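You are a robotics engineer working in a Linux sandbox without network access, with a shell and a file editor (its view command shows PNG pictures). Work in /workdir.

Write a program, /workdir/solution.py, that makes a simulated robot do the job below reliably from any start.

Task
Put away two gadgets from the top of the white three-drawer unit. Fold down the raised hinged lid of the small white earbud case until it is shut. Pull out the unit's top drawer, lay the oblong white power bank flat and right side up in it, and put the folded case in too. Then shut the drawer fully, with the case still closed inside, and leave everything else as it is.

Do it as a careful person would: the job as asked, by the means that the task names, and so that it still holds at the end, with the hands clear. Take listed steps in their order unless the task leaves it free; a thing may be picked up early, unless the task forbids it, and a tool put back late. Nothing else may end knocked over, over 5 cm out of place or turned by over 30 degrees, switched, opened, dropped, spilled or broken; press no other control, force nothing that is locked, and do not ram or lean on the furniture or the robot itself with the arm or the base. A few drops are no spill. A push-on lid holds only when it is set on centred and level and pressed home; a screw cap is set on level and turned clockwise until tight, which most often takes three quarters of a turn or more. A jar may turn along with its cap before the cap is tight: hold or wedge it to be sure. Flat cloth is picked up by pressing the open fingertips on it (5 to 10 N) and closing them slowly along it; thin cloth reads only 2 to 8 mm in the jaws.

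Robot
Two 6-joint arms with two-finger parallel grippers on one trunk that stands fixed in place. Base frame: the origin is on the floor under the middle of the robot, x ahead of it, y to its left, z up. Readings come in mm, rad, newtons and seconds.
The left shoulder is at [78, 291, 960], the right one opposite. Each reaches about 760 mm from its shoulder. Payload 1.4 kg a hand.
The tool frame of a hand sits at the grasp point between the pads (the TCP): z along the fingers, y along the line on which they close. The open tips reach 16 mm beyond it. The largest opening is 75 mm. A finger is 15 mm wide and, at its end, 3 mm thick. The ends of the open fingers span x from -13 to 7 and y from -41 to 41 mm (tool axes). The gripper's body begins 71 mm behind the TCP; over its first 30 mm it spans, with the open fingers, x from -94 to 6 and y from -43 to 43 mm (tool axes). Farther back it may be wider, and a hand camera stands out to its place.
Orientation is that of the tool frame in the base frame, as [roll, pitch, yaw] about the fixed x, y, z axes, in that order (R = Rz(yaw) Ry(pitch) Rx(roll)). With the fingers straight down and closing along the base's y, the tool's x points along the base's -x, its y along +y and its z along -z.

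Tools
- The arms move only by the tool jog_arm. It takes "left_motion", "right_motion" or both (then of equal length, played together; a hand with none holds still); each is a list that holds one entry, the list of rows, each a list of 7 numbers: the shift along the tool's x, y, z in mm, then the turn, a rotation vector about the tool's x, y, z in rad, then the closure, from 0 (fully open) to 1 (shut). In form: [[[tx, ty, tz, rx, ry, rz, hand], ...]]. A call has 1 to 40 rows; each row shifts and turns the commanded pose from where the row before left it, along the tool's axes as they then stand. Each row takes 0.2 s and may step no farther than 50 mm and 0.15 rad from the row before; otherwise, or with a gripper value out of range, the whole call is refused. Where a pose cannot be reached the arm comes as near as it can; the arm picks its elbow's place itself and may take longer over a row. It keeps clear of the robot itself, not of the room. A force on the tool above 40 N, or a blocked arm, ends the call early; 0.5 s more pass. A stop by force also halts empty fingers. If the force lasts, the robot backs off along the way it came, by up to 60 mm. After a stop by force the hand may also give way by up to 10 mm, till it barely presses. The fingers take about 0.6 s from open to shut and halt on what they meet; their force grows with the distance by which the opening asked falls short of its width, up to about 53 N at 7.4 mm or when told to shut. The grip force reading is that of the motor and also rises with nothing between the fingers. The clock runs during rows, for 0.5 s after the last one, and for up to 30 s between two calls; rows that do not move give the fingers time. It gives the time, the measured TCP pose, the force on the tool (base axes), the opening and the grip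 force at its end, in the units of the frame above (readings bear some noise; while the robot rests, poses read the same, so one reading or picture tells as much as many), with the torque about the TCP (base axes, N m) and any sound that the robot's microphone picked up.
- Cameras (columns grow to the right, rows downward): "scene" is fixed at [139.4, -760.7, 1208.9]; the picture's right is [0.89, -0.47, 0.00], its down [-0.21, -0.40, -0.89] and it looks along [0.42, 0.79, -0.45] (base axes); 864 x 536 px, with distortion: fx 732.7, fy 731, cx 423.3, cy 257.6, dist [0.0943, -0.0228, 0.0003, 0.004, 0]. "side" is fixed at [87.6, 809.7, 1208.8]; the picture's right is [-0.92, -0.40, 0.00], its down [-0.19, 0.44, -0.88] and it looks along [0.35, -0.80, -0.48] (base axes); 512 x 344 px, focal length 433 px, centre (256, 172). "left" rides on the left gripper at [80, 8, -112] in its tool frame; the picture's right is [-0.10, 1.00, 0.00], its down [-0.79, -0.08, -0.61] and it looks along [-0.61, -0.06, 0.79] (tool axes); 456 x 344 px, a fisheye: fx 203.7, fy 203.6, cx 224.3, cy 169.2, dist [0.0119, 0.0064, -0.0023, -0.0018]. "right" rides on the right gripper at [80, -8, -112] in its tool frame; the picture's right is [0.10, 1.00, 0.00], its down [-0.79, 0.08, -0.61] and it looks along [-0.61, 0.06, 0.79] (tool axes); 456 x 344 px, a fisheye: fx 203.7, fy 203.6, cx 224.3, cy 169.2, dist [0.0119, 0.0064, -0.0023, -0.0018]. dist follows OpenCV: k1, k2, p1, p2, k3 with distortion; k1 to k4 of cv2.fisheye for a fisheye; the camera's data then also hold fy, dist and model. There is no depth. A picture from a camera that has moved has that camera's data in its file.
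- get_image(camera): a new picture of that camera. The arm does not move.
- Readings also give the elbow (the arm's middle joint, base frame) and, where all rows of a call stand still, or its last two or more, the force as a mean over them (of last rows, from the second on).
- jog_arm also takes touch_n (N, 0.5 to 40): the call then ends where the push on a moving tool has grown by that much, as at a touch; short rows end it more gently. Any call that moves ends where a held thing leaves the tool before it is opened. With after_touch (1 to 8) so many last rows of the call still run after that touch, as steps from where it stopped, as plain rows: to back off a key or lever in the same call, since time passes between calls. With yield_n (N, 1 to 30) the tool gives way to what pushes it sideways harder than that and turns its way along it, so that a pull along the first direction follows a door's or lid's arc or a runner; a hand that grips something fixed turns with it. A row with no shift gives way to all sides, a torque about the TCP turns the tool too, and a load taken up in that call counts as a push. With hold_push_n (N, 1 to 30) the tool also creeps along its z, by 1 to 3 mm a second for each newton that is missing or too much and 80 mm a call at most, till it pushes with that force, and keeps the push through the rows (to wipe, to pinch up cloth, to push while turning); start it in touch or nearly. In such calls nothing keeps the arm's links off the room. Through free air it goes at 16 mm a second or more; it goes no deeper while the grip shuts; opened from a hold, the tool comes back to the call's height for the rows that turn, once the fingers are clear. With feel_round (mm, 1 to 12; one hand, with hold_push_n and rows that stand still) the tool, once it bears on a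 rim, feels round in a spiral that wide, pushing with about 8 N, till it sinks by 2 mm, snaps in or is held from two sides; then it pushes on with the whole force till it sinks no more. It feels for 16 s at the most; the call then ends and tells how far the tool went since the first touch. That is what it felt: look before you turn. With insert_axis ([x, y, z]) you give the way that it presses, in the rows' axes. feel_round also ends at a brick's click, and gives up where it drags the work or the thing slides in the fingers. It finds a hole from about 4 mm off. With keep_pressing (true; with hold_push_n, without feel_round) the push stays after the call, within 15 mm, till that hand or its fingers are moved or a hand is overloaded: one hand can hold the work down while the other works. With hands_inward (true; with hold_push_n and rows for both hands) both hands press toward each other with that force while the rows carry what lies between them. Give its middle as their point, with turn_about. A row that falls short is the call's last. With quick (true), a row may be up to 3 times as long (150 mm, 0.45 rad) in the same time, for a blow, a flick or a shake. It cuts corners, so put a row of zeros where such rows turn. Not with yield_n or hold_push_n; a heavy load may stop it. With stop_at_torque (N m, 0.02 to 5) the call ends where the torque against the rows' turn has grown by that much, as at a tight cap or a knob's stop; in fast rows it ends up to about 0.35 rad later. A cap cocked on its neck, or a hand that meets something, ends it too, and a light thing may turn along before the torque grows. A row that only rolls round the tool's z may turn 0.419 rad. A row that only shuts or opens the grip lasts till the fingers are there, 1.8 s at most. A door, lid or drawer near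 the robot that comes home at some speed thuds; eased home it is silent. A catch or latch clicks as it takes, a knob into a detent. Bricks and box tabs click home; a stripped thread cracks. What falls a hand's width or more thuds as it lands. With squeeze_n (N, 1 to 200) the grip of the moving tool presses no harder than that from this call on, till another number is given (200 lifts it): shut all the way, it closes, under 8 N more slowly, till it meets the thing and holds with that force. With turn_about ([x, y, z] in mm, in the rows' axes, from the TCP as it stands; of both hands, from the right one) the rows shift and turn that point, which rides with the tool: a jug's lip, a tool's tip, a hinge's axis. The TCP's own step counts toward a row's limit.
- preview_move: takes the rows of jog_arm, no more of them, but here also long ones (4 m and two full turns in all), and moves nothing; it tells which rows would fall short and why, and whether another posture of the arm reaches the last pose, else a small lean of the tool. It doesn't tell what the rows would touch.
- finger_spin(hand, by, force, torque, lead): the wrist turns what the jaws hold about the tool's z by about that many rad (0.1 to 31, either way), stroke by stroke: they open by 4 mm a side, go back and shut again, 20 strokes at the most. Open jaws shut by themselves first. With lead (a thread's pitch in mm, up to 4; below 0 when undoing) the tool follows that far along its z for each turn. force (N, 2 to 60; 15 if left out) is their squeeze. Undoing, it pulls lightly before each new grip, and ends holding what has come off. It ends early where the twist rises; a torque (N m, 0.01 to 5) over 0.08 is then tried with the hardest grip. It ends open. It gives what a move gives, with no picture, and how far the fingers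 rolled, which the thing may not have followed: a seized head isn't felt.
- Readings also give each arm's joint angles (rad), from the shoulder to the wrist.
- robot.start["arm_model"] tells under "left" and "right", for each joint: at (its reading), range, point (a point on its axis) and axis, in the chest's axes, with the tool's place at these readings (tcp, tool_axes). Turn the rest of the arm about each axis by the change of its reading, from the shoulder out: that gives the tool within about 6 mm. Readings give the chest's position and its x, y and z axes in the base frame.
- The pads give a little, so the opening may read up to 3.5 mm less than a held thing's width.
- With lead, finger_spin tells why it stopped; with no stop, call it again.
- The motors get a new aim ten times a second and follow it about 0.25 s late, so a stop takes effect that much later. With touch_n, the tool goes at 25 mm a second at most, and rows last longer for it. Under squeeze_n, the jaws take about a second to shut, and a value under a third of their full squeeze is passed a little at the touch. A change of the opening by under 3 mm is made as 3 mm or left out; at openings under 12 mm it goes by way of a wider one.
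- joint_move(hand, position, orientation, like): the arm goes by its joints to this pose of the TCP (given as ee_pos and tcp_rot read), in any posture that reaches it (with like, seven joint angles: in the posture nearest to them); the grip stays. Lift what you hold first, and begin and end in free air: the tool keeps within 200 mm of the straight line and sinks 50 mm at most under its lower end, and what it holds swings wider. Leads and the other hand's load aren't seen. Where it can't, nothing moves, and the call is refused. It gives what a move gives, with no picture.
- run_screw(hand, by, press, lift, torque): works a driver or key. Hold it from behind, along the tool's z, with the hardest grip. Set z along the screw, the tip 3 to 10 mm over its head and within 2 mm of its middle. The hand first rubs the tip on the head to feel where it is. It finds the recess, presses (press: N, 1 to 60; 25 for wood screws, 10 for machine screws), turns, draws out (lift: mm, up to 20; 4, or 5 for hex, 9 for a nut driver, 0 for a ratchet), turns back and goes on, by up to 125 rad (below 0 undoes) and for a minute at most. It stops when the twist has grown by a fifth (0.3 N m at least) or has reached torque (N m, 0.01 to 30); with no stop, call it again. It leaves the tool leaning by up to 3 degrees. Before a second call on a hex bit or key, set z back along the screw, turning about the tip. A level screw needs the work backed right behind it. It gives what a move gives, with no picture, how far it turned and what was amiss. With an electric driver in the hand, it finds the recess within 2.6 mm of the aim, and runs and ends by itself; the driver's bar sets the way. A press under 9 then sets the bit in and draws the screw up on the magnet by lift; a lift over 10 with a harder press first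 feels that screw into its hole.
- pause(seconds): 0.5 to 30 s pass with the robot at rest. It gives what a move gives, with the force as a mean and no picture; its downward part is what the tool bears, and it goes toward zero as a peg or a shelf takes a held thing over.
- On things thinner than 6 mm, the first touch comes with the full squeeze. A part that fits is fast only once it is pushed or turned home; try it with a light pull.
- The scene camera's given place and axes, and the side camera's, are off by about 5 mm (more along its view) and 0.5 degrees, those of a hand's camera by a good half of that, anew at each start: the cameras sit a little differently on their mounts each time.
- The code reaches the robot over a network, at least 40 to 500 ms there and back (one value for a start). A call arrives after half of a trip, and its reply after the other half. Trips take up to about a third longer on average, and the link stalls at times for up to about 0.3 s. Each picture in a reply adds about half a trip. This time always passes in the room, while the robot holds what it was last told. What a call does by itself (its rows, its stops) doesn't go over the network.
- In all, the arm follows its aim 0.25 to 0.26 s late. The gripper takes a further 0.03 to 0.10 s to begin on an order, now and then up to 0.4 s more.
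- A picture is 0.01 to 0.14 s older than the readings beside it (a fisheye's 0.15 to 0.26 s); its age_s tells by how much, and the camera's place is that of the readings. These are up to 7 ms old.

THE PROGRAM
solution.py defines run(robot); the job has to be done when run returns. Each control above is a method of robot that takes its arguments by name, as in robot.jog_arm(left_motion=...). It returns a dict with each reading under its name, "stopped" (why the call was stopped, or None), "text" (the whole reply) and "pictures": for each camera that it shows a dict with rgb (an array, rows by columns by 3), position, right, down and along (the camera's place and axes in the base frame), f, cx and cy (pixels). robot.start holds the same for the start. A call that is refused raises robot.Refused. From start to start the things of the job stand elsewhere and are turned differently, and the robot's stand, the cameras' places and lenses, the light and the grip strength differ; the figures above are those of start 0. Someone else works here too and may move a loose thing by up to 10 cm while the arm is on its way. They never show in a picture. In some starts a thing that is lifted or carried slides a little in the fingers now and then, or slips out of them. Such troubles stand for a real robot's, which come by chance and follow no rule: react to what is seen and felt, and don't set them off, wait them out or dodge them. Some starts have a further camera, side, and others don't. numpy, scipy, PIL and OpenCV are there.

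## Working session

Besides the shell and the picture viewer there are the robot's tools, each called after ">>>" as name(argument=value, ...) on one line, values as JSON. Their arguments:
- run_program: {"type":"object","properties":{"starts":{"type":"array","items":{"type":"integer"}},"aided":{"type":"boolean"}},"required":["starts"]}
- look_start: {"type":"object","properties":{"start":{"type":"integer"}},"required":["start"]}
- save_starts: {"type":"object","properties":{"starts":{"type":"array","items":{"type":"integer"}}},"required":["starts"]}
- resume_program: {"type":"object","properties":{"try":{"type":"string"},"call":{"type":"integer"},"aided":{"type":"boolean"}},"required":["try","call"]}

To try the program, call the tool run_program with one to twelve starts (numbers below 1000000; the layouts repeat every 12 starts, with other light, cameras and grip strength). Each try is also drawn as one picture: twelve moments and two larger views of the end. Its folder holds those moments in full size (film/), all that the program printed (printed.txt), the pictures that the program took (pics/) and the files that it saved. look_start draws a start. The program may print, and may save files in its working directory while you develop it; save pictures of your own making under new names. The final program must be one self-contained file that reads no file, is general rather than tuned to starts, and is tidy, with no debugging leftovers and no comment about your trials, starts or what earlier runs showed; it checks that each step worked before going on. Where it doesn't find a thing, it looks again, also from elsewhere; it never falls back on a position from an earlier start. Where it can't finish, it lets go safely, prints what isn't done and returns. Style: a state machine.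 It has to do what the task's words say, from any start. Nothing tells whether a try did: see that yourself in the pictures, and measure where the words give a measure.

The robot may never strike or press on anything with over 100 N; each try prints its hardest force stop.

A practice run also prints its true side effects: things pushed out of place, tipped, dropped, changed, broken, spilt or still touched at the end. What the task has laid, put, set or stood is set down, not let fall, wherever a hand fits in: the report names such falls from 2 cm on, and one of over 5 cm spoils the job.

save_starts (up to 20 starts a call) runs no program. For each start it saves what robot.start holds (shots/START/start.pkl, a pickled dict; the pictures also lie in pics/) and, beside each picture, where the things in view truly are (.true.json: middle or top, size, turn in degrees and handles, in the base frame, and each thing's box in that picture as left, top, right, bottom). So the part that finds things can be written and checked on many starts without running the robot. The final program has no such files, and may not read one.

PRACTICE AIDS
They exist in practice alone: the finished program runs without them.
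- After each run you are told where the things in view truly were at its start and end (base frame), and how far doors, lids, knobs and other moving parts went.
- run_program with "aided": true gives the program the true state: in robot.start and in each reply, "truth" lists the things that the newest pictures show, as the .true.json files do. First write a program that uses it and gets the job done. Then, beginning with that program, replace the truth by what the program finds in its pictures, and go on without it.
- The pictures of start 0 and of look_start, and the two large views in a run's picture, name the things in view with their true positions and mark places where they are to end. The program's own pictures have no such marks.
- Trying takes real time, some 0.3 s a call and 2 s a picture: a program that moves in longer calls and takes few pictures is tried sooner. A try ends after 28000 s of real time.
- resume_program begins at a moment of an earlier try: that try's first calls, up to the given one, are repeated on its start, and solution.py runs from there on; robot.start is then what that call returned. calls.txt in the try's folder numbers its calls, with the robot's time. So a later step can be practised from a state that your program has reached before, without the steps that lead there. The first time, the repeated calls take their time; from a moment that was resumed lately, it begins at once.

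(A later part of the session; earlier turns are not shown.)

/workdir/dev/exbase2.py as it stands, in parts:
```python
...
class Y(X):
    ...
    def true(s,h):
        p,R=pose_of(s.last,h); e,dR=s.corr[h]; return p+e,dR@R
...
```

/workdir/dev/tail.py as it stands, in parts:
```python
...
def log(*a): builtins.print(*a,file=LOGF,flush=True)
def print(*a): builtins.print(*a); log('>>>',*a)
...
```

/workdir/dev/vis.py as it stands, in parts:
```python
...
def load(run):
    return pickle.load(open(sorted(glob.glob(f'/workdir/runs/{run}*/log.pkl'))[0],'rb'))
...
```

```bash
cd /workdir; cat runs/017_start30/log.txt | cut -c1-220 | sed -n 30,200p
```

```text
   seen bank 42/0 [ 63.9  50.  699.7] -3 0 true [ 64.1  50.3 700. ] -4 0 
   seen case 56/1 [ 46.5 -70.1 700.9] -4 0 true [ 46.8 -68.9 700. ] -4 0 -0.0
PICK #53 t=112.5
  plan left [ 62.6  53.8 717.6] yaw -81 lean 40 cant -0 -> [-107.9  -96.3  481.8] yaw -75 lean 40 cant 0
 look#56 left share 0.82 n 83 d [0.3 0.4 0.6] [-0.1  0.2 -0.4] slide 213.8 true 214.2
   seen bank 25/0 [ 63.6  47.3 699.2] -3 0 true [ 64.1  50.3 700. ] -4 0 
 look#60 left share 0.79 n 66 d [ 0.2  0.3 -1.7] [ 0.   0.1 -0.2] slide 213.7 true 214.2
   seen bank 20/0 [ 62.9  44.2 699.5] -3 0 true [ 64.1  50.3 700. ] -4 0 
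  entered #63 t=137.1 miss [0.5 0.1 0.8] F [-8.4, 2.7, 2.5] op 63.0 q3 0.80
  gripped #64 t=139.2 [ 65.3  39.5 704.5] F [4.6, -0.5, 1.8] op 34.6 q3 0.80
LAY #64 t=139.2
 look#67 left share 0.76 n 71 d [-0.2 -0.1 -1.5] [ 0.1  0.1 -0.1] slide 214.0 true 214.2
   held [ 63.4  43.5 737.5] 9 op 34.6 true [ 64.   49.3 736. ] 8 1 
   !! 68 146.6 thud stopped in row 11 (left hand): the held thing left the tool; the commanded pose is now the measured one
>>> LAY: the left arm was stopped: stopped in row 11 (left hand): the held thing left the tool; the commanded pose is now the measured one
RECOVER #68 t=146.6
SURVEY #72 t=152.1
 look#75 left share 0.96 n 83 d [ 0.7 -0.2  1.5] [ 0.  -0.4  0.2] slide 213.4 true 214.3
   UNSEEN bank 0/0 [ 37.4  13.9 699.7] -90 0 true [-133.5  -67.9  464. ] 238 0 
   seen bank 35/4 [-133.8  -68.2  463.3] 57 0 true [-133.5  -67.9  464. ] 238 0 
   seen case 50/0 [ 46.  -70.  701.1] -5 0 true [ 46.8 -68.9 700. ] -4 0 -0.0
PICK #77 t=157.2
>>> The power bank lies in the drawer where no hand fits in; it stays as it is.
SURVEY #77 t=157.2
 look#79 left share 0.99 n 83 d [-0.  -0.3  0. ] [-0.1 -0.1 -0. ] slide 213.2 true 214.3
   seen bank 34/0 [-133.7  -67.8  463.5] 57 0 true [-133.5  -67.9  464. ] 238 0 
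   seen case 54/0 [ 46.  -69.9 700.9] -4 0 true [ 46.8 -68.9 700. ] -4 0 -0.0
PICK #81 t=167.2
  plan right [ 42.2 -69.7 718.8] yaw -4 lean 40 cant 0 -> [-95.6  16.3 481.8] yaw 75 lean 40 cant 0
 look#85 right share 0.85 n 72 d [-0.5  0.4 -1.4] [ 0.   0.2 -0.3] slide 213.2 true 214.3
   seen case 21/7 [ 47.1 -68.9 699.9] -4 0 true [ 46.8 -68.9 700. ] -4 0 -0.0
 look#89 right share 0.74 n 84 d [0.1 0.3 0.6] [-0.1  0.1 -0.1] slide 213.2 true 214.3
   seen case 19/0 [ 44.2 -69.8 700.7] -4 0 true [ 46.8 -68.9 700. ] -4 0 -0.0
  entered #90 t=191.4 miss [ 0.5 -0.3  0.6] F [-5.0, -2.8, 2.2] op 74.8 q3 1.13
  gripped #91 t=193.1 [ 49.2 -69.8 704.1] F [-0.1, 0.7, 0.4] op 59.6 q3 1.13
LAY #91 t=193.1
 look#94 right share 0.75 n 85 d [-0.3 -0.2 -0.7] [ 0.1  0.1 -0. ] slide 213.2 true 214.3
   held [ 40.6 -73.2 733.4] -4 op 59.6 true [ 40.5 -72.5 732. ] -4 1 0.0
   !! 95 202.2 thud stopped in row 16 (right hand): the held thing left the tool; the commanded pose is now the measured one
>>> LAY: the right arm was stopped: stopped in row 16 (right hand): the held thing left the tool; the commanded pose is now the measured one
RECOVER #95 t=202.2
SURVEY #99 t=207.8
 look#102 right share 0.80 n 115 d [ 0.8 -0.2  0.1] [ 0.  -0.3  0.3] slide 212.6 true 214.5
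   seen bank 29/0 [-133.5  -67.3  463.5] 57 0 true [-133.5  -67.9  464. ] 238 0 
   UNSEEN case 0/0 [ 35.3 -48.8 700.4] 87 0 true [-143.1 -110.4  471. ] 58 18 -0.0
   seen case 20/11 [-143.7 -112.9  464.7] 56 0 true [-143.1 -110.4  471. ] 58 18 -0.0
PICK #104 t=211.8
>>> The earbud case lies in the drawer where no hand fits in; it stays as it is.
SURVEY #104 t=211.8
 look#107 right share 0.80 n 114 d [0.3 1.1 1.9] [-0.1 -0.3 -0.1] slide 212.7 true 214.5
   seen bank 31/0 [-133.5  -67.3  463.5] 57 0 true [-133.5  -67.9  464. ] 238 0 
   seen case 19/0 [-143.5 -112.7  464.5] 55 0 true [-143.1 -110.4  471. ] 58 18 -0.0
SHUT_DRAWER #109 t=238.7
  plan left [-248.3   10.   584.6] yaw -90 lean -5 cant 15 -> [-35.6  10.  584.6] yaw -90 lean 0 cant 20 0
 look#114 left share 0.91 n 75 d [2.9 0.6 0.7] [ 0.2  0.1 -0.1] slide 213.8 true 214.5
 look#118 left share 0.94 n 54 d [-0.9 -0.6  0. ] [-0.  -0.   0.1] slide 213.7 true 214.5
  entered #119 t=264.8 miss [1.7 0.6 0.3] F [-1.8, 2.4, 2.9] op 23.7 q3 1.62
  gripped #120 t=266.7 [-244.    14.7  569.3] F [-2.0, 0.3, 3.9] op 9.7 q3 1.62
  pressed True #128 t=283.4 [-26.5  14.9 567.3] F [-10.3, 3.5, 6.9] op 9.2 q3 0.73
 look#134 left share 0.73 n 128 d [-1.5  0.2  0. ] [ 0.3 -0.2  0.1] slide -0.5 true -0.0
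SURVEY #134 t=291.1
 look#138 left share 0.89 n 204 d [ 0.9 -0.  -0.1] [-0.2  0.2  0.1] slide -0.2 true -0.0
FINISH #138 t=300.5
```

View /workdir/runs/017_start30/film.png

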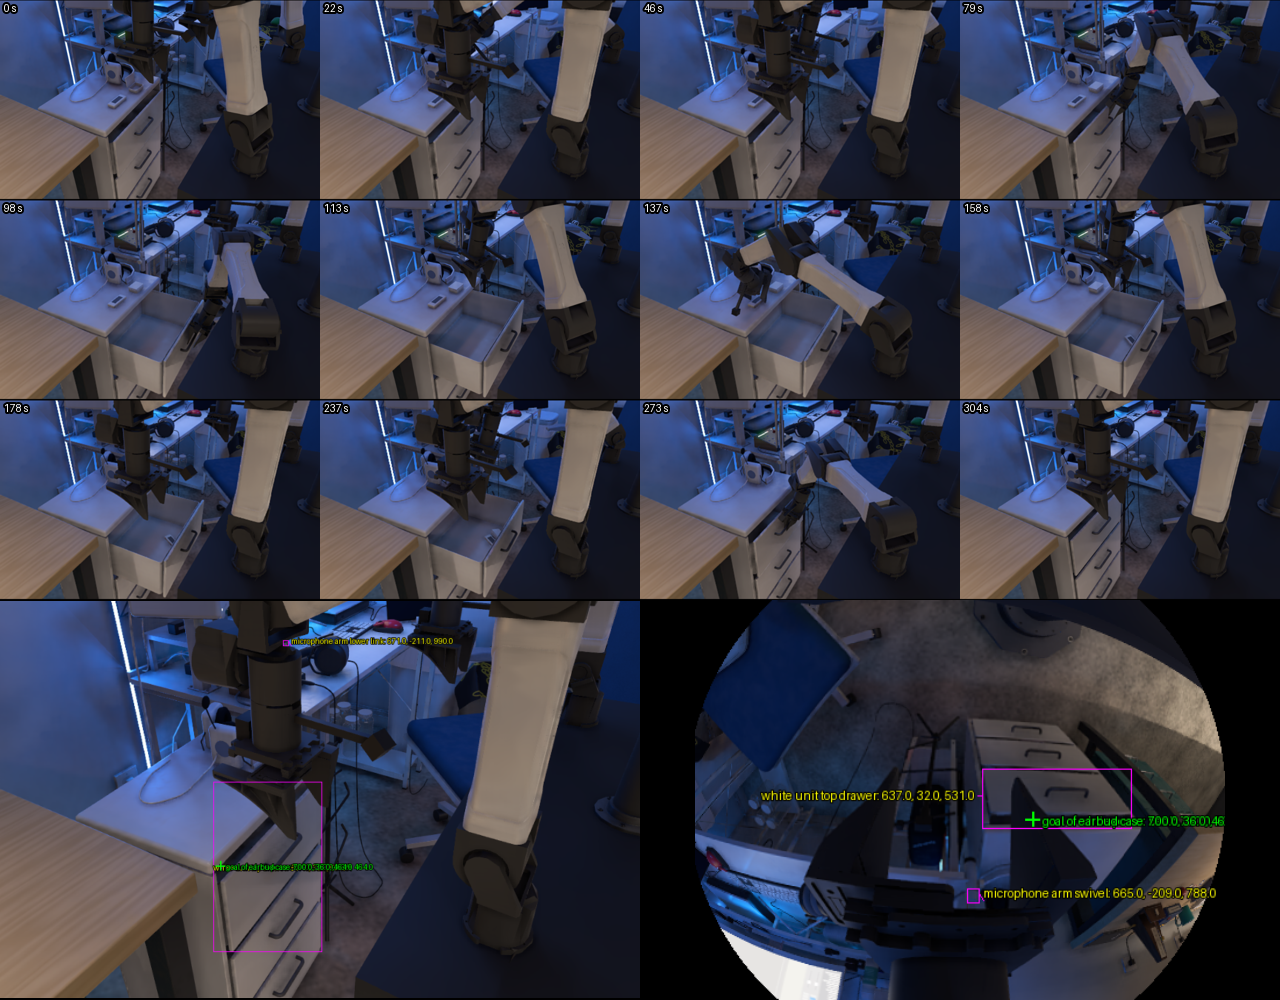

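```bash
cd /workdir; for s in 25 31; do echo == $s; grep -v "look#" runs/017_start$s/log.txt | cut -c1-170 | sed -n 16,62p; done
```

```text
== 25
  plan left [-46.8  10.  584.6] yaw -90 lean -10 cant 20 -> [-255.6   10.   584.6] yaw -90 lean -10 cant 15 220
  entered #36 t=73.0 miss [1.  0.3 0.2] F [-4.8, 2.9, 3.5] op 23.8 q3 1.06
  gripped #37 t=75.0 [-42.   16.8 570.1] F [3.4, -4.1, 0.3] op 9.2 q3 1.06
  pressed False #41 t=85.0 [-249.3   14.1  571.8] F [4.2, -0.4, -2.4] op 9.2 q3 1.80
SURVEY #47 t=91.9
   seen bank 40/0 [ 64.   49.9 699.4] -4 0 true [ 64.1  50.3 700. ] -4 0 
   seen case 58/1 [ 44.9 -70.9 700.8] -5 0 true [ 45.7 -69.8 700. ] -4 0 -0.0
PICK #53 t=100.2
  plan left [ 62.8  53.7 717.2] yaw -82 lean 40 cant -0 -> [-94.9 -96.3 481.8] yaw -75 lean 40 cant 0
   seen bank 24/0 [ 63.7  47.5 699. ] -4 0 true [ 64.1  50.3 700. ] -4 0 
   UNSEEN bank 0/0 [ 52.   42.5 700.2] -91 0 true [136.5  22.8 700. ] -4 0 
>>> PICK: the power bank is not where it was
RECOVER #60 t=115.3
SURVEY #64 t=120.3
   UNSEEN bank 0/0 [ 39.4  21.6 699.8] -90 0 true [136.5  22.8 700. ] -4 0 
   seen bank 45/7 [136.   21.6 699.5] -4 0 true [136.5  22.8 700. ] -4 0 
   seen case 55/0 [ 45.  -70.8 700.7] -5 0 true [ 45.7 -69.8 700. ] -4 0 -0.0
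PICK #69 t=124.5
DRAW_NEAR #69 t=124.5
  plan left [ 53.8  23.8 717.4] yaw -82 lean 40 cant -0 -> [-94.4 -96.3 481.8] yaw -75 lean 40 cant 0
  plan left [154.1  22.1 720.9] yaw -15 lean 50 cant -0 way [-81.   -1.6   0. ]
   seen bank 7/0 [137.8  21.3 699.8] -2 0 true [136.5  22.8 700. ] -4 0 
  entered #75 t=147.8 miss [0.2 0.5 1.1] F [0.8, -0.1, 0.7] op 18.4 q3 0.94
SURVEY #78 t=157.8
   seen bank 50/0 [ 56.3  26.1 699.3] -13 0 true [ 56.6  26.7 700. ] -12 0 
   seen case 58/1 [ 44.9 -70.7 700.8] -5 0 true [ 45.7 -69.8 700. ] -4 0 -0.0
PICK #84 t=163.0
  plan left [ 54.9  30.  717.2] yaw -85 lean 40 cant -0 -> [-94.4 -96.3 481.8] yaw -75 lean 40 cant 0
   seen bank 21/0 [ 55.7  24.6 699.2] -13 0 true [ 56.6  26.7 700. ] -12 0 
   seen bank 22/0 [ 54.8  21.5 699.7] -13 0 true [ 56.6  26.7 700. ] -12 0 
  entered #92 t=181.0 miss [ 0.6 -1.2  0.2] F [-7.7, 1.8, 2.7] op 63.2 q3 0.85
  gripped #93 t=183.1 [ 55.7  16.3 703. ] F [-5.1, 1.1, 1.6] op 34.6 q3 0.84
LAY #93 t=183.1
   held [ 54.2  19.6 739.1] 5 op 34.6 true [ 55.9  30.7 738. ] 4 0 
   held [-94.7 -96.9 737.3] 15 op 34.6 true [-95.6 -86.3 738. ] 14 1 
   held [-95.9 -98.4 487.2] 15 op 34.6 true [-94.6 -87.3 488. ] 14 1 
  pressed True #105 t=202.2 [ -89.7 -104.6  466.4] F [-3.8, 2.0, 6.2] op 34.6 q3 1.13
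SURVEY #110 t=211.2
   seen bank 44/0 [-90.7 -91.3 464. ] 14 0 true [-89.9 -91.6 464. ] 14 0 
   seen case 54/0 [ 44.9 -70.9 700.8] -5 0 true [ 45.7 -69.8 700. ] -4 0 -0.0
PICK #115 t=215.6
  plan left [ 41.9 -70.7 719.2] yaw -5 lean 35 cant 0 -> [-106.2    3.   482.4] yaw -75 lean 35 cant 0
   seen case 22/0 [ 46.5 -71.6 699.7] -4 0 true [ 45.7 -69.8 700. ] -4 0 -0.0
   seen case 17/3 [ 45.7 -71.5 700. ] -5 0 true [ 45.7 -69.8 700. ] -4 0 -0.0
  entered #123 t=233.9 miss [ 1.8 -0.2  2.9] F [-4.8, 3.2, 2.9] op 74.6 q3 0.88
  gripped #124 t=235.4 [ 51.  -72.1 704.9] F [-5.3, 3.2, 2.0] op 59.6 q3 0.89
LAY #124 t=235.4
== 31
  plan left [-48.   10.  584.6] yaw -90 lean 0 cant 20 -> [-255.6   10.   584.6] yaw -90 lean -5 cant 15 220
  entered #36 t=78.8 miss [-0.6  0.4 -0.4] F [-4.8, 4.0, 3.8] op 24.3 q3 0.90
  gripped #37 t=81.6 [-43.   13.9 569.8] F [-1.7, 1.3, 2.5] op 9.7 q3 0.90
  pressed False #40 t=90.3 [-246.7   14.2  571.3] F [4.2, -2.8, -4.8] op 9.6 q3 1.62
SURVEY #46 t=97.5
   seen bank 44/0 [ 63.7  50.3 699.7] -3 0 true [ 64.1  50.3 700. ] -4 0 
   seen case 55/0 [ 44.9 -69.5 700.8] -4 0 true [ 44.8 -68.8 700. ] -4 0 -0.0
PICK #52 t=105.6
  plan left [ 61.4  54.5 716.8] yaw -75 lean 45 cant -0 -> [-106.8  -95.7  481.1] yaw -75 lean 45 cant 0
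   seen bank 23/0 [ 63.8  48.8 699.5] -4 0 true [ 64.1  50.3 700. ] -4 0 
   UNSEEN bank 0/0 [ 94.1  31.1 700.1] -30 0 true [125.5 -10.6 700. ] -6 0 
>>> PICK: the power bank is not where it was
RECOVER #59 t=121.1
SURVEY #63 t=126.5
   UNSEEN bank 0/0 [ 97.6  15.8 700.6] 1 0 true [125.5 -10.6 700. ] -6 0 
   seen bank 43/4 [125.7 -10.7 699.5] -7 0 true [125.5 -10.6 700. ] -6 0 
   seen case 55/0 [ 45.  -69.9 700.8] -4 0 true [ 44.8 -68.8 700. ] -4 0 -0.0
PICK #68 t=131.0
DRAW_NEAR #68 t=131.0
  plan left [ 52.9  24.3 716.6] yaw -79 lean 45 cant -0 -> [-106.7  -95.7  481.1] yaw -75 lean 45 cant 0
  plan right [120.8 -39.4 720.8] yaw 15 lean 50 cant 0 way [-70.7  30.7   0. ]
   seen bank 8/0 [125.  -10.2 700.2] -9 0 true [125.5 -10.6 700. ] -6 0 
  entered #75 t=155.6 miss [1.4 2.1 4.5] F [-8.0, -4.6, 3.2] op 17.9 q3 0.78
SURVEY #78 t=166.3
   seen bank 53/0 [ 82.9  16.4 699.8] -50 0 true [ 83.  16. 700.] -50 0 
   seen case 31/0 [ 45.1 -69.4 700.9] -4 0 true [ 44.8 -68.8 700. ] -4 0 -0.0
PICK #84 t=171.9
  plan right [ 78.9  14.3 716.9] yaw 34 lean 45 cant -0 -> [-106.8   75.7  481.1] yaw 75 lean 45 cant 0
   seen bank 24/0 [ 83.1  17.  699.6] -50 0 true [ 83.  16. 700.] -50 0 
   seen bank 12/1 [ 81.9  16.3 700.1] -50 0 true [ 83.  16. 700.] -50 0 
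  entered #92 t=191.2 miss [-0.3 -1.7  0.2] F [-6.2, -4.4, 2.3] op 62.7 q3 0.76
  gripped #93 t=193.2 [ 86.8  18.4 704.6] F [-2.7, -2.1, 2.6] op 34.4 q3 0.77
LAY #93 t=193.2
   held [ 75.8  12.3 730.4] -57 op 34.4 true [ 77.8  12.4 729. ] -56 2 
   !! 97 199.9 None stopped in row 7 (right hand): the held thing left the tool; the commanded pose is now the measured one
>>> LAY: the right arm was stopped: stopped in row 7 (right hand): the held thing left the tool; the commanded pose is now the measured one
RECOVER #97 t=199.9
SURVEY #101 t=205.2
   UNSEEN bank 0/0 [ 52.3  47.8 700.4] -45 0 true [ 27.2  21.5 700. ] -42 0 
   seen bank 51/4 [ 26.9  21.7 699.8] -43 0 true [ 27.2  21.5 700. ] -42 0 
   seen case 24/0 [ 45.2 -68.9 701. ] -6 0 true [ 44.8 -68.8 700. ] -4 0 -0.0
PICK #106 t=208.9
  plan right [ 24.2  18.8 717.6] yaw 47 lean 40 cant 0 -> [-106.7   76.3  481.8] yaw 75 lean 40 cant 0
   seen bank 26/0 [ 26.9  21.7 699.6] -43 0 true [ 27.2  21.5 700. ] -42 0 
   seen bank 13/0 [ 26.4  21.2 699.9] -43 0 true [ 27.2  21.5 700. ] -42 0 
  entered #115 t=230.1 miss [-0.1  0.5 -0.1] F [-5.2, -3.2, 2.2] op 63.0 q3 1.03
  gripped #116 t=232.1 [ 30.   25.4 703.6] F [-5.3, -3.2, 1.8] op 34.6 q3 1.03
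```

```bash
cd /workdir; cat > dev/t_mic.py <<'E'
import pickle,sys,numpy as np
for run in sys.argv[1:]:
    L=pickle.load(open(f'runs/{run}/log.pkl','rb'))
    last=None
    for i,(n,k,r) in enumerate(L['log']):
        for o in r.get('truth',[]):
            if o['name']=='microphone arm lower link' and 'now' in o:
                if last is None or abs(o['now']-last)>0.04:
                    print(run,i+1,n,r.get('t'),o['now'],r.get('right_elbow'),r.get('right_ee_pos'),r.get('right_joint angles'))
                last=o['now']
E
python3 dev/t_mic.py 017_start29 017_start28 017_start26; grep -v "look#" runs/017_start29/log.txt | cut -c1-170 | head -60
```

```text
017_start29 1 jog_arm 3.8 0.0 [197.0, -231.0, 1188.1] [377.8, -117.8, 908.8] [0.464, 0.531, 0.0, 1.435, 1.169, 1.567, 0.466]
017_start29 112 jog_arm 232.0 3.4 [267.1, -184.1, 1110.0] [517.6, -47.6, 802.7] [0.51, 0.967, 0.0, 1.108, 0.735, 1.714, 0.483]
017_start28 1 jog_arm 3.5 0.0 [187.2, -268.0, 1198.9] [392.3, -207.4, 943.2] [0.243, 0.435, 0.0, 1.436, 1.251, 1.576, 0.246]
017_start28 2 jog_arm 6.0 0.1 [209.0, -188.0, 1165.1] [410.4, -33.3, 861.4] [0.646, 0.684, 0.0, 1.361, 0.89, 1.641, 0.325]
017_start26 1 jog_arm 3.8 0.3 [198.1, -257.0, 1193.0] [392.4, -183.1, 904.2] [0.304, 0.494, 0.0, 1.508, 1.134, 1.578, 0.3]
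FIND_UNIT #0 t=0
   !! 1 3.8 thud None
SURVEY #1 t=3.8
   seen bank 27/6 [ 63.9  49.5 700.1] -3 0 true [ 64.1  50.3 700. ] -4 0 
   seen case 32/10 [ 45.7 -69.3 699.7] -4 97 true [ 46.8 -68.9 700. ] -4 0 100.0
FOLD_LID #6 t=7.0
  plan right [ 83.  -72.3 768.5] yaw -4 lean 35 cant -0
   seen case 20/0 [ 46.1 -70.2 699.4] -4 105 true [ 46.8 -68.9 700. ] -4 0 100.0
   seen case 26/0 [ 47.  -69.3 699.3] -5 105 true [ 46.8 -68.9 700. ] -4 0 100.0
  entered #14 t=31.7 miss [-1.6 -1.7 -1.4] F [-1.2, -0.5, 1.4] op 18.3 q3 0.99
   !! 15 36.2 thud None
SURVEY #17 t=39.7
   seen bank 25/0 [ 64.   50.1 699.8] -3 0 true [ 64.1  50.3 700. ] -4 0 
   seen case 32/0 [ 45.4 -68.5 700.8] -4 0 true [ 45.8 -68.8 700. ] -4 0 -0.0
OPEN_DRAWER #23 t=44.7
  plan left [-47.4  10.  584.6] yaw -90 lean -5 cant 20 -> [-195.6   10.   584.6] yaw -90 lean -5 cant 15 160
  entered #36 t=78.5 miss [ 1.7 -1.1  0.9] F [-3.4, 3.5, 3.7] op 24.3 q3 1.22
  gripped #37 t=81.2 [-41.4  13.8 570.8] F [0.8, -1.6, 1.3] op 9.9 q3 1.22
  pressed False #41 t=90.3 [-191.    13.   570.1] F [2.7, 1.4, -2.5] op 9.9 q3 1.68
SURVEY #47 t=98.1
   seen bank 54/0 [ 63.8  50.5 699.7] -4 0 true [ 64.1  50.3 700. ] -4 0 
   seen case 54/2 [ 44.9 -68.8 701. ] -4 0 true [ 45.8 -68.8 700. ] -4 0 -0.0
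OPEN_DRAWER #53 t=106.3
  plan left [-163.3   10.   649.4] yaw -90 lean 0 cant 0 -> [-236.5   10.   649.4] yaw -90 lean 0 cant 0 230.0
  entered #62 t=130.8 miss [ 0.6 -0.1  0.4] F [-2.8, 2.8, 2.8] op 24.0 q3 1.62
  gripped #63 t=132.7 [-163.    11.9  632.5] F [-0.9, -0.6, 1.3] op 11.1 q3 1.61
  pressed False #66 t=138.7 [-234.2   10.5  633. ] F [4.6, -2.1, -3.2] op 11.4 q3 1.84
SURVEY #72 t=146.5
   seen bank 55/0 [ 63.7  50.4 699.6] -4 0 true [ 64.1  50.3 700. ] -4 0 
   seen case 55/0 [ 44.9 -69.  700.8] -4 0 true [ 45.8 -68.8 700. ] -4 0 -0.0
PICK #78 t=154.3
  plan left [ 63.8  52.6 718.5] yaw -94 lean 30 cant -0 -> [-113.   -97.8  482.9] yaw -90 lean 30 cant 0
   seen bank 26/0 [ 62.9  49.7 699.6] -3 0 true [ 64.1  50.3 700. ] -4 0 
   seen bank 26/0 [ 62.7  47.3 699.7] -3 0 true [ 64.1  50.3 700. ] -4 0 
  entered #86 t=174.9 miss [-2.9  1.7  1.2] F [-6.3, 2.7, 2.2] op 62.7 q3 0.95
  gripped #87 t=177.5 [ 63.3  45.7 703.3] F [6.3, -1.5, 1.4] op 34.5 q3 0.95
LAY #87 t=177.5
   held [ 61.6  48.7 738.3] -3 op 34.5 true [ 63.1  51.3 738. ] -4 1 
   held [-114.5  -93.9  739.1] 0 op 34.5 true [-114.   -92.1  739. ] 0 1 
   held [-113.6  -97.9  487. ] 0 op 34.5 true [-112.1  -95.3  487. ] 0 0 
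  pressed True #100 t=200.9 [-111.6 -103.8  466.5] F [-5.2, 5.0, 8.5] op 34.5 q3 1.01
SURVEY #105 t=210.8
   seen bank 53/2 [-111.4  -98.3  463.8] 0 0 true [-111.3  -98.3  464. ] 0 0 
   seen case 56/2 [ 45.  -68.8 700.9] -4 0 true [ 45.8 -68.8 700. ] -4 0 -0.0
PICK #110 t=216.4
  plan right [ 44.8 -68.8 720.3] yaw -4 lean 20 cant 0 -> [-113.2   39.8  483.4] yaw 75 lean 20 cant 0
   seen case 22/0 [ 47.1 -67.3 698.7] -4 0 true [ 45.8 -68.8 700. ] -4 0 -0.0
   seen case 16/0 [ 45.5 -70.4 700. ] -4 0 true [ 45.8 -68.8 700. ] -4 0 -0.0
  entered #119 t=241.6 miss [-0.7 -0.8  1.4] F [-2.3, -1.5, 2.8] op 74.7 q3 0.93
  gripped #120 t=243.3 [ 48.5 -71.4 705.1] F [-6.1, -2.8, 2.5] op 59.7 q3 0.93
LAY #120 t=243.3
   held [ 43.9 -73.6 736.9] -4 op 59.7 true [ 42.6 -71.7 735. ] -4 1 0.0
   held [-113.9   37.2  739.8] 74 op 59.7 true [-114.3   34.1  738. ] 74 1 0.0
   held [-114.    40.8  489.5] 75 op 59.7 true [-110.9   39.9  488. ] 76 0 0.1
  pressed True #132 t=266.8 [-111.4   44.2  468.3] F [-5.9, -7.1, 10.4] op 59.7 q3 0.96
SURVEY #137 t=276.5
   seen bank 58/1 [-112.1  -98.4  463.6] 0 0 true [-111.3  -98.3  464. ] 0 0 
   seen case 58/0 [-109.2   43.5  464.6] 76 0 true [-107.7   42.7  464. ] 76 0 0.1
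SHUT_DRAWER #142 t=281.7
  plan left [-231.    10.   649.4] yaw -90 lean 0 cant 0 -> [-126.5   10.   649.4] yaw -90 lean 0 cant 0 120
```

```bash
cd /workdir; cat > dev/t_mic2.py <<'E'
import pickle,sys,numpy as np
run=sys.argv[1]
L=pickle.load(open(f'runs/{run}/log.pkl','rb'))
print([ (o['name'],o.get('centre'),o.get('size'),o.get('now')) for o in L['start'].get('truth',[]) if 'micro' in o['name']])
print(L['start']['right_elbow'],L['start']['right_ee_pos'],L['start']['left_elbow'],L['start']['left_ee_pos'],L['start']['chest position'])
for i,(n,k,r) in enumerate(L['log'][:int(sys.argv[2])]):
    m=[(o['name'][11:],o.get('centre'),o.get('now')) for o in r.get('truth',[]) if 'micro' in o['name'] and 'interface' not in o['name'] and 'swivel' not in o['name']]
    print(i+1,n,list(k)[:1],r.get('t'),r.get('right_elbow'),r.get('right_ee_pos'),r.get('heard'),m)
E
python3 dev/t_mic2.py 017_start29 30 | cut -c1-260; ls runs/017_start29/film
```

```text
[('microphone arm lower link', [621.0, -210.0, 990.0], None, 0.0), ('microphone arm swivel', [615.0, -209.0, 788.0], None, 0.0), ('microphone cable', [312.0, -268.0, 1264.0], None, None), ('microphone cable to the interface', [722.0, -243.0, 758.0], None, None
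[197.0, -231.0, 1188.1] [377.7, -117.6, 908.8] [114.0, 273.1, 1220.9] [293.8, 157.3, 1002.3] [0.2, 0.2, 960.1]
1 jog_arm ['left_motion'] 3.8 [197.0, -231.0, 1188.1] [377.8, -117.8, 908.8] thud [('arm lower link', [621.0, -210.0, 990.0], 0.0), ('cable', [312.0, -268.0, 1264.0], None)]
2 jog_arm ['right_motion'] 5.7 [180.2, -195.1, 1184.2] [361.9, -31.7, 857.4] None [('arm lower link', [621.0, -210.0, 990.0], 0.0)]
3 pause ['seconds'] 7.0 [180.2, -195.1, 1184.2] [361.9, -31.8, 857.3] None [('arm lower link', [621.0, -210.0, 990.0], 0.0)]
4 get_image ['camera'] None None None None [('arm lower link', [621.0, -210.0, 990.0], 0.0)]
5 get_image ['camera'] None None None None [('arm lower link', [621.0, -210.0, 990.0], 0.0)]
6 get_image ['camera'] None None None None [('arm lower link', [621.0, -210.0, 990.0], 0.0)]
7 jog_arm ['right_motion'] 21.1 [244.2, -197.0, 1142.9] [542.5, -59.1, 824.2] None [('arm lower link', [621.0, -210.0, 990.0], 0.0)]
8 pause ['seconds'] 22.3 [244.2, -197.0, 1142.9] [542.4, -59.0, 824.0] None [('arm lower link', [621.0, -210.0, 990.0], 0.0)]
9 get_image ['camera'] None None None None [('arm lower link', [621.0, -210.0, 990.0], 0.0)]
10 jog_arm ['right_motion'] 24.8 [244.2, -197.0, 1142.9] [545.4, -57.6, 825.4] None [('arm lower link', [621.0, -210.0, 990.0], 0.0)]
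11 jog_arm ['right_motion'] 26.8 [267.9, -185.9, 1110.9] [573.4, -49.9, 806.0] None [('arm lower link', [621.0, -210.0, 990.0], 0.0)]
12 pause ['seconds'] 28.0 [267.9, -185.9, 1110.9] [573.5, -50.0, 806.1] None [('arm lower link', [621.0, -210.0, 990.0], 0.0)]
13 get_image ['camera'] None None None None [('arm lower link', [621.0, -210.0, 990.0], 0.0)]
14 jog_arm ['right_motion'] 31.7 [288.1, -178.0, 1072.9] [594.2, -41.7, 774.7] None [('arm lower link', [621.0, -210.0, 990.0], 0.0)]
15 jog_arm ['right_motion'] 36.2 [262.0, -173.0, 1108.1] [532.7, -37.9, 742.1] thud [('arm lower link', [621.0, -210.0, 990.0], 0.0)]
16 jog_arm ['right_motion'] 38.2 [253.2, -178.8, 1123.0] [531.6, -39.0, 774.5] None [('arm lower link', [621.0, -210.0, 990.0], 0.0)]
17 jog_arm ['right_motion'] 39.7 [253.2, -178.8, 1123.0] [532.8, -38.6, 776.5] None [('arm lower link', [621.0, -210.0, 990.0], 0.0)]
18 jog_arm ['right_motion'] 41.2 [247.0, -183.0, 1132.1] [531.8, -38.9, 798.6] None [('arm lower link', [621.0, -210.0, 990.0], 0.0)]
19 jog_arm ['right_motion'] 43.5 [178.9, -198.0, 1186.1] [362.1, -30.3, 858.2] None [('arm lower link', [621.0, -210.0, 990.0], 0.0)]
20 pause ['seconds'] 44.7 [178.9, -198.0, 1186.1] [362.0, -30.3, 858.1] None [('arm lower link', [621.0, -210.0, 990.0], 0.0)]
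21 get_image ['camera'] None None None None [('arm lower link', [621.0, -210.0, 990.0], 0.0)]
22 get_image ['camera'] None None None None [('arm lower link', [621.0, -210.0, 990.0], 0.0)]
23 get_image ['camera'] None None None None [('arm lower link', [621.0, -210.0, 990.0], 0.0)]
24 jog_arm ['right_motion'] 57.5 [82.1, -299.0, 1224.1] [287.8, -287.2, 924.1] None [('cable', [313.0, -272.0, 1264.0], None), ('arm lower link', [621.0, -210.0, 990.0], 0.0)]
25 jog_arm ['left_motion'] 60.4 [82.1, -299.0, 1224.1] [287.8, -287.4, 924.0] None [('cable', [313.0, -272.0, 1264.0], None), ('arm lower link', [621.0, -210.0, 990.0], 0.0)]
26 pause ['seconds'] 61.7 [82.1, -299.0, 1224.1] [287.8, -287.4, 924.0] None [('cable', [313.0, -272.0, 1264.0], None), ('arm lower link', [621.0, -210.0, 990.0], 0.0)]
27 get_image ['camera'] None None None None [('cable', [313.0, -272.0, 1264.0], None), ('arm lower link', [621.0, -210.0, 990.0], 0.0)]
28 jog_arm ['left_motion'] 66.7 [82.1, -299.0, 1224.1] [287.7, -287.5, 924.0] None [('cable', [313.0, -272.0, 1264.0], None), ('arm lower link', [621.0, -210.0, 990.0], 0.0)]
29 jog_arm ['left_motion'] 69.2 [82.1, -299.0, 1224.1] [287.6, -287.5, 924.0] None [('cable', [313.0, -272.0, 1264.0], None), ('arm lower link', [621.0, -210.0, 990.0], 0.0)]
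30 pause ['seconds'] 70.4 [82.1, -299.0, 1224.1] [287.6, -287.5, 924.0] None [('cable', [313.0, -272.0, 1264.0], None), ('arm lower link', [621.0, -210.0, 990.0], 0.0)]
00_0s.png
01_27s.png
02_45s.png
03_78s.png
04_97s.png
05_125s.png
06_149s.png
07_186s.png
08_217s.png
09_275s.png
10_314s.png
11_385s.png
```

View /workdir/runs/017_start29/film.png

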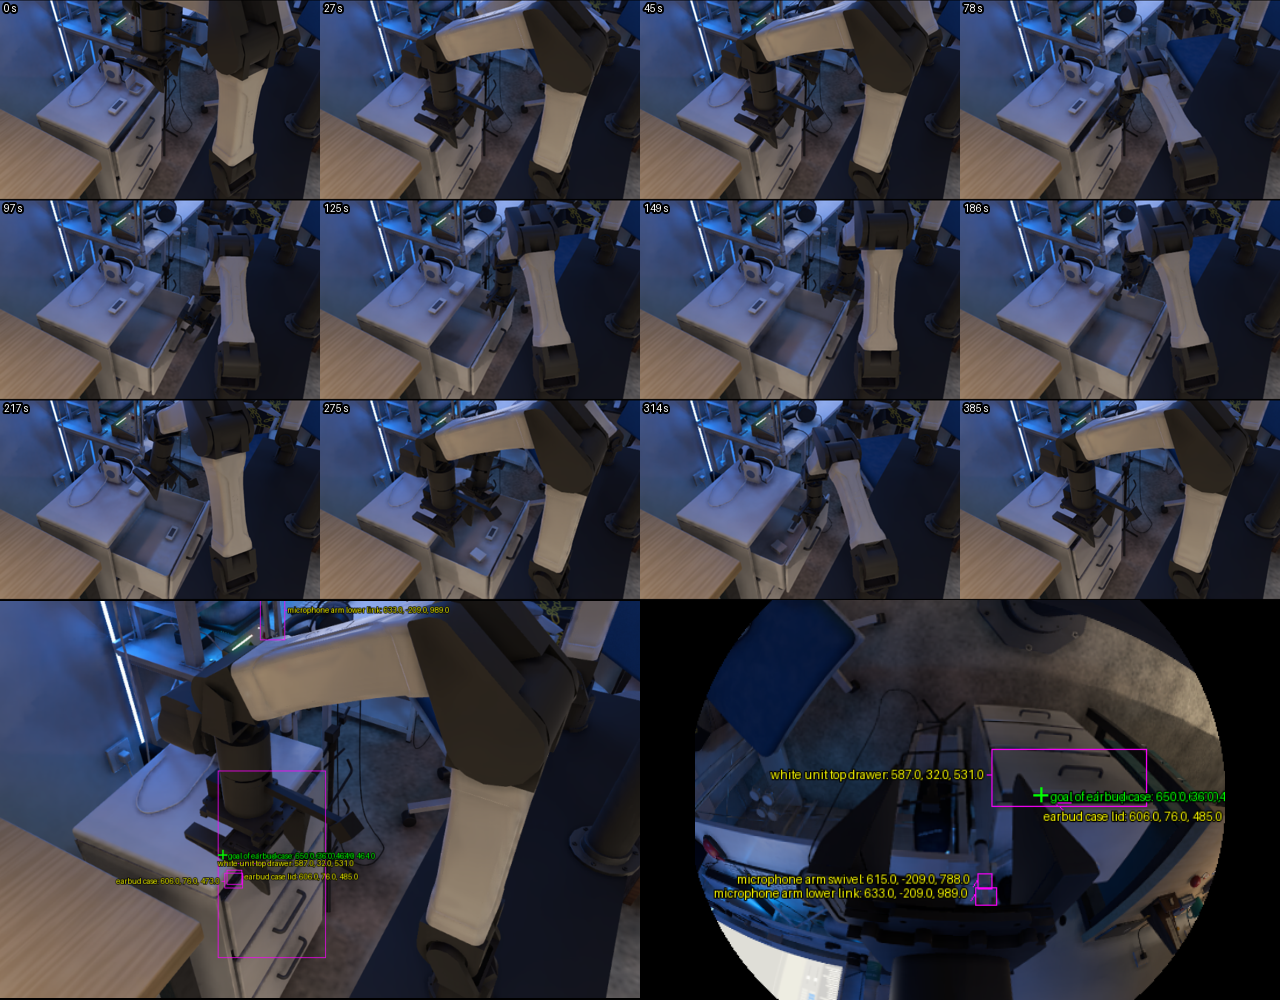

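```bash
cd /workdir; python3 dev/t_mic2.py 017_start29 200 | awk 'NR>30' | sed -e 's/\[.left_motion.\]/L/; s/\[.right_motion.\]/R/' | grep -E "R |get_image" | cut -c1-220 | sed -n 1,48p; python3 - <<'E'
import json,glob
for f in glob.glob('/workdir/shots/5/*true.json')+glob.glob('/workdir/shots/5/pics/*true.json'):
    d=json.load(open(f)); print(f)
    for o in (d if isinstance(d,list) else d.get('things',[])):
        if 'micro' in o['name'] or 'pop' in o['name']: print('  ',o)
E
```

```text
31 get_image ['camera'] None None None None [('cable', [313.0, -272.0, 1264.0], None), ('arm lower link', [621.0, -210.0, 990.0], 0.0)]
35 get_image ['camera'] None None None None [('cable', [313.0, -272.0, 1264.0], None), ('arm lower link', [621.0, -210.0, 990.0], 0.0)]
47 get_image ['camera'] None None None None [('cable', [313.0, -272.0, 1264.0], None), ('arm lower link', [621.0, -210.0, 990.0], 0.0)]
51 get_image ['camera'] None None None None [('cable', [313.0, -272.0, 1264.0], None), ('arm lower link', [621.0, -210.0, 990.0], 0.0)]
52 get_image ['camera'] None None None None [('cable', [313.0, -272.0, 1264.0], None), ('arm lower link', [621.0, -210.0, 990.0], 0.0)]
53 get_image ['camera'] None None None None [('cable', [313.0, -272.0, 1264.0], None), ('arm lower link', [621.0, -210.0, 990.0], 0.0)]
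57 get_image ['camera'] None None None None [('cable', [313.0, -272.0, 1264.0], None), ('arm lower link', [621.0, -210.0, 990.0], 0.0)]
61 get_image ['camera'] None None None None [('cable', [313.0, -272.0, 1264.0], None), ('arm lower link', [621.0, -210.0, 990.0], 0.0)]
72 get_image ['camera'] None None None None [('cable', [313.0, -272.0, 1264.0], None), ('arm lower link', [621.0, -210.0, 990.0], 0.0)]
76 get_image ['camera'] None None None None [('cable', [313.0, -272.0, 1264.0], None), ('arm lower link', [621.0, -210.0, 990.0], 0.0)]
77 get_image ['camera'] None None None None [('cable', [313.0, -272.0, 1264.0], None), ('arm lower link', [621.0, -210.0, 990.0], 0.0)]
78 get_image ['camera'] None None None None [('cable', [313.0, -272.0, 1264.0], None), ('arm lower link', [621.0, -210.0, 990.0], 0.0)]
81 get_image ['camera'] None None None None [('cable', [313.0, -272.0, 1264.0], None), ('arm lower link', [621.0, -210.0, 990.0], 0.0)]
85 get_image ['camera'] None None None None [('cable', [313.0, -272.0, 1264.0], None), ('arm lower link', [621.0, -210.0, 990.0], 0.0)]
90 get_image ['camera'] None None None None [('cable', [313.0, -272.0, 1264.0], None), ('arm lower link', [621.0, -210.0, 990.0], 0.0)]
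93 get_image ['camera'] None None None None [('cable', [313.0, -272.0, 1264.0], None), ('arm lower link', [621.0, -210.0, 990.0], 0.0)]
96 get_image ['camera'] None None None None [('cable', [313.0, -272.0, 1264.0], None), ('arm lower link', [621.0, -210.0, 990.0], 0.0)]
108 get_image ['camera'] None None None None [('cable', [313.0, -272.0, 1264.0], None), ('arm lower link', [621.0, -210.0, 990.0], 0.0)]
109 get_image ['camera'] None None None None [('cable', [313.0, -272.0, 1264.0], None), ('arm lower link', [621.0, -210.0, 990.0], 0.0)]
110 get_image ['camera'] None None None None [('cable', [313.0, -272.0, 1264.0], None), ('arm lower link', [621.0, -210.0, 990.0], 0.0)]
112 jog_arm R 232.0 [267.1, -184.1, 1110.0] [517.6, -47.6, 802.7] None [('arm lower link', [633.0, -209.0, 989.0], 3.4)]
114 get_image ['camera'] None None None None [('arm lower link', [633.0, -209.0, 989.0], 3.4)]
115 jog_arm R 235.0 [267.1, -184.1, 1110.0] [517.7, -47.5, 802.8] None [('arm lower link', [633.0, -209.0, 989.0], 3.4)]
116 jog_arm R 237.4 [292.1, -172.0, 1058.0] [540.8, -37.9, 749.8] None [('arm lower link', [633.0, -209.0, 989.0], 3.4)]
118 get_image ['camera'] None None None None [('arm lower link', [633.0, -209.0, 989.0], 3.4)]
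119 jog_arm R 241.6 [296.2, -170.9, 1047.9] [541.0, -40.6, 721.3] None [('arm lower link', [633.0, -209.0, 989.0], 3.4)]
120 jog_arm R 243.3 [296.2, -170.9, 1047.9] [542.3, -40.1, 721.4] None [('arm lower link', [633.0, -209.0, 989.0], 3.4)]
121 jog_arm R 245.7 [291.0, -173.9, 1063.0] [540.3, -42.6, 757.4] None [('arm lower link', [633.0, -209.0, 989.0], 3.4)]
123 get_image ['camera'] None None None None [('arm lower link', [633.0, -209.0, 989.0], 3.4)]
124 jog_arm R 253.3 [209.9, -136.0, 1129.0] [372.0, 61.6, 760.1] None [('arm lower link', [633.0, -209.0, 989.0], 3.4)]
126 get_image ['camera'] None None None None [('arm lower link', [633.0, -209.0, 989.0], 3.4)]
127 jog_arm R 259.8 [250.0, -88.9, 947.9] [372.7, 67.8, 509.8] None []
129 get_image ['camera'] None None None None []
130 jog_arm R 263.6 [248.0, -90.9, 926.2] [371.8, 65.1, 487.5] None []
131 jog_arm R 265.1 [248.2, -90.9, 922.1] [373.2, 67.0, 485.6] None []
132 jog_arm R 266.8 [248.1, -91.1, 919.1] [374.9, 69.2, 485.2] None []
133 jog_arm R 267.9 [248.1, -91.1, 919.1] [376.3, 70.9, 486.0] None []
134 jog_arm R 269.2 [248.1, -91.1, 919.1] [375.9, 70.7, 485.7] None []
135 jog_arm R 271.2 [249.0, -88.0, 956.2] [373.1, 69.2, 519.0] None []
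136 jog_arm R 275.4 [199.0, -143.0, 1144.1] [370.1, 67.2, 800.3] None [('arm lower link', [633.0, -209.0, 989.0], 3.4)]
137 jog_arm R 276.5 [199.0, -143.0, 1144.1] [370.1, 67.3, 800.4] None [('arm lower link', [633.0, -209.0, 989.0], 3.4)]
138 jog_arm R 280.5 [176.9, -197.0, 1187.0] [361.8, -24.0, 861.4] None [('arm lower link', [633.0, -209.0, 989.0], 3.4)]
140 get_image ['camera'] None None None None [('arm lower link', [633.0, -209.0, 989.0], 3.4)]
141 get_image ['camera'] None None None None [('arm lower link', [633.0, -209.0, 989.0], 3.4)]
142 get_image ['camera'] None None None None [('arm lower link', [633.0, -209.0, 989.0], 3.4)]
143 jog_arm R 290.0 [86.3, -299.1, 1223.9] [295.0, -289.0, 923.7] None [('arm lower link', [633.0, -209.0, 989.0], 3.4), ('cable', [341.0, -267.0, 1281.0], None)]
147 get_image ['camera'] None None None None [('arm lower link', [633.0, -209.0, 989.0], 3.4), ('cable', [341.0, -267.0, 1281.0], None)]
151 get_image ['camera'] None None None None [('arm lower link', [633.0, -209.0, 989.0], 3.4), ('cable', [341.0, -267.0, 1281.0], None)]
/workdir/shots/5/pics/000_side.true.json
   {'name': 'microphone arm swivel', 'centre': [615.0, -209.0, 788.0], 'moves': 'turns', 'axis': [0.0, 0.0, 1.0], 'pivot': [615.0, -209.0, 785.0], 'now': 0.0, 'shut_open': [-50.0, 35.0], 'box': [199, 119, 208, 129]}
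   {'name': 'microphone arm lower link', 'centre': [624.0, -210.0, 990.0], 'handles': [[616.0, -211.0, 969.0]], 'moves': 'turns', 'axis': [-0.08, 1.0, 0.0], 'pivot': [615.0, -209.0, 785.0], 'now': 0.9, 'shut_open': [-10.0, 25.0], 'box': [178, 6, 205, 121]}
   {'name': 'microphone cable to the interface', 'centre': [722.0, -243.0, 758.0], 'corners': [[796.0, -256.0, 760.0], [629.0, -219.0, 767.0], [629.0, -219.0, 767.0], [800.0, -276.0, 766.0]], 'top_z': 767.0, 'box': [153, 110, 200, 127]}
   {'name': 'microphone cable', 'centre': [320.0, -268.0, 1268.0], 'corners': [[373.0, -254.0, 1304.0], [374.0, -245.0, 1314.0], [265.0, -288.0, 1281.0], [265.0, -288.0, 1281.0]], 'top_z': 1314.0}
/workdir/shots/5/pics/000_scene.true.json
   {'name': 'microphone arm swivel', 'centre': [615.0, -209.0, 788.0], 'moves': 'turns', 'axis': [0.0, 0.0, 1.0], 'pivot': [615.0, -209.0, 785.0], 'now': 0.0, 'shut_open': [-50.0, 35.0], 'box': [571, 404, 598, 435]}
   {'name': 'microphone arm lower link', 'centre': [624.0, -210.0, 990.0], 'handles': [[616.0, -211.0, 969.0]], 'moves': 'turns', 'axis': [-0.08, 1.0, 0.0], 'pivot': [615.0, -209.0, 785.0], 'now': 0.9, 'shut_open': [-10.0, 25.0], 'box': [582, 124, 745, 421]}
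   {'name': 'microphone cable to the interface', 'centre': [722.0, -243.0, 758.0], 'corners': [[796.0, -256.0, 760.0], [629.0, -219.0, 767.0], [629.0, -219.0, 767.0], [800.0, -276.0, 766.0]], 'top_z': 767.0, 'box': [594, 437, 778, 500]}
   {'name': 'microphone cable', 'centre': [320.0, -268.0, 1268.0], 'corners': [[373.0, -254.0, 1304.0], [374.0, -245.0, 1314.0], [265.0, -288.0, 1281.0], [265.0, -288.0, 1281.0]], 'top_z': 1314.0, 'box': [33, -27, 269, 70]}
/workdir/shots/5/pics/000_right.true.json
   {'name': 'microphone arm swivel', 'centre': [615.0, -209.0, 788.0], 'moves': 'turns', 'axis': [0.0, 0.0, 1.0], 'pivot': [615.0, -209.0, 785.0], 'now': 0.0, 'shut_open': [-50.0, 35.0], 'box': [173, 231, 186, 237]}
   {'name': 'microphone arm lower link', 'centre': [624.0, -210.0, 990.0], 'handles': [[616.0, -211.0, 969.0]], 'moves': 'turns', 'axis': [-0.08, 1.0, 0.0], 'pivot': [615.0, -209.0, 785.0], 'now': 0.9, 'shut_open': [-10.0, 25.0], 'box': [114, 305, 182, 401]}
   {'name': 'microphone cable to the interface', 'centre': [722.0, -243.0, 758.0], 'corners': [[796.0, -256.0, 760.0], [629.0, -219.0, 767.0], [629.0, -219.0, 767.0], [800.0, -276.0, 766.0]], 'top_z': 767.0}
   {'name': 'microphone cable', 'centre': [320.0, -268.0, 1268.0], 'corners': [[373.0, -254.0, 1304.0], [374.0, -245.0, 1314.0], [265.0, -288.0, 1281.0], [265.0, -288.0, 1281.0]], 'top_z': 1314.0}
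/workdir/shots/5/pics/000_left.true.json
   {'name': 'microphone arm swivel', 'centre': [615.0, -209.0, 788.0], 'moves': 'turns', 'axis': [0.0, 0.0, 1.0], 'pivot': [615.0, -209.0, 785.0], 'now': 0.0, 'shut_open': [-50.0, 35.0], 'box': [104, 212, 112, 221]}
   {'name': 'microphone arm lower link', 'centre': [624.0, -210.0, 990.0], 'handles': [[616.0, -211.0, 969.0]], 'moves': 'turns', 'axis': [-0.08, 1.0, 0.0], 'pivot': [615.0, -209.0, 785.0], 'now': 0.9, 'shut_open': [-10.0, 25.0], 'box': [12, 205, 147, 375]}
   {'name': 'microphone cable to the interface', 'centre': [722.0, -243.0, 758.0], 'corners': [[796.0, -256.0, 760.0], [629.0, -219.0, 767.0], [629.0, -219.0, 767.0], [800.0, -276.0, 766.0]], 'top_z': 767.0}
   {'name': 'microphone cable', 'centre': [320.0, -268.0, 1268.0], 'corners': [[373.0, -254.0, 1304.0], [374.0, -245.0, 1314.0], [265.0, -288.0, 1281.0], [265.0, -288.0, 1281.0]], 'top_z': 1314.0}
```

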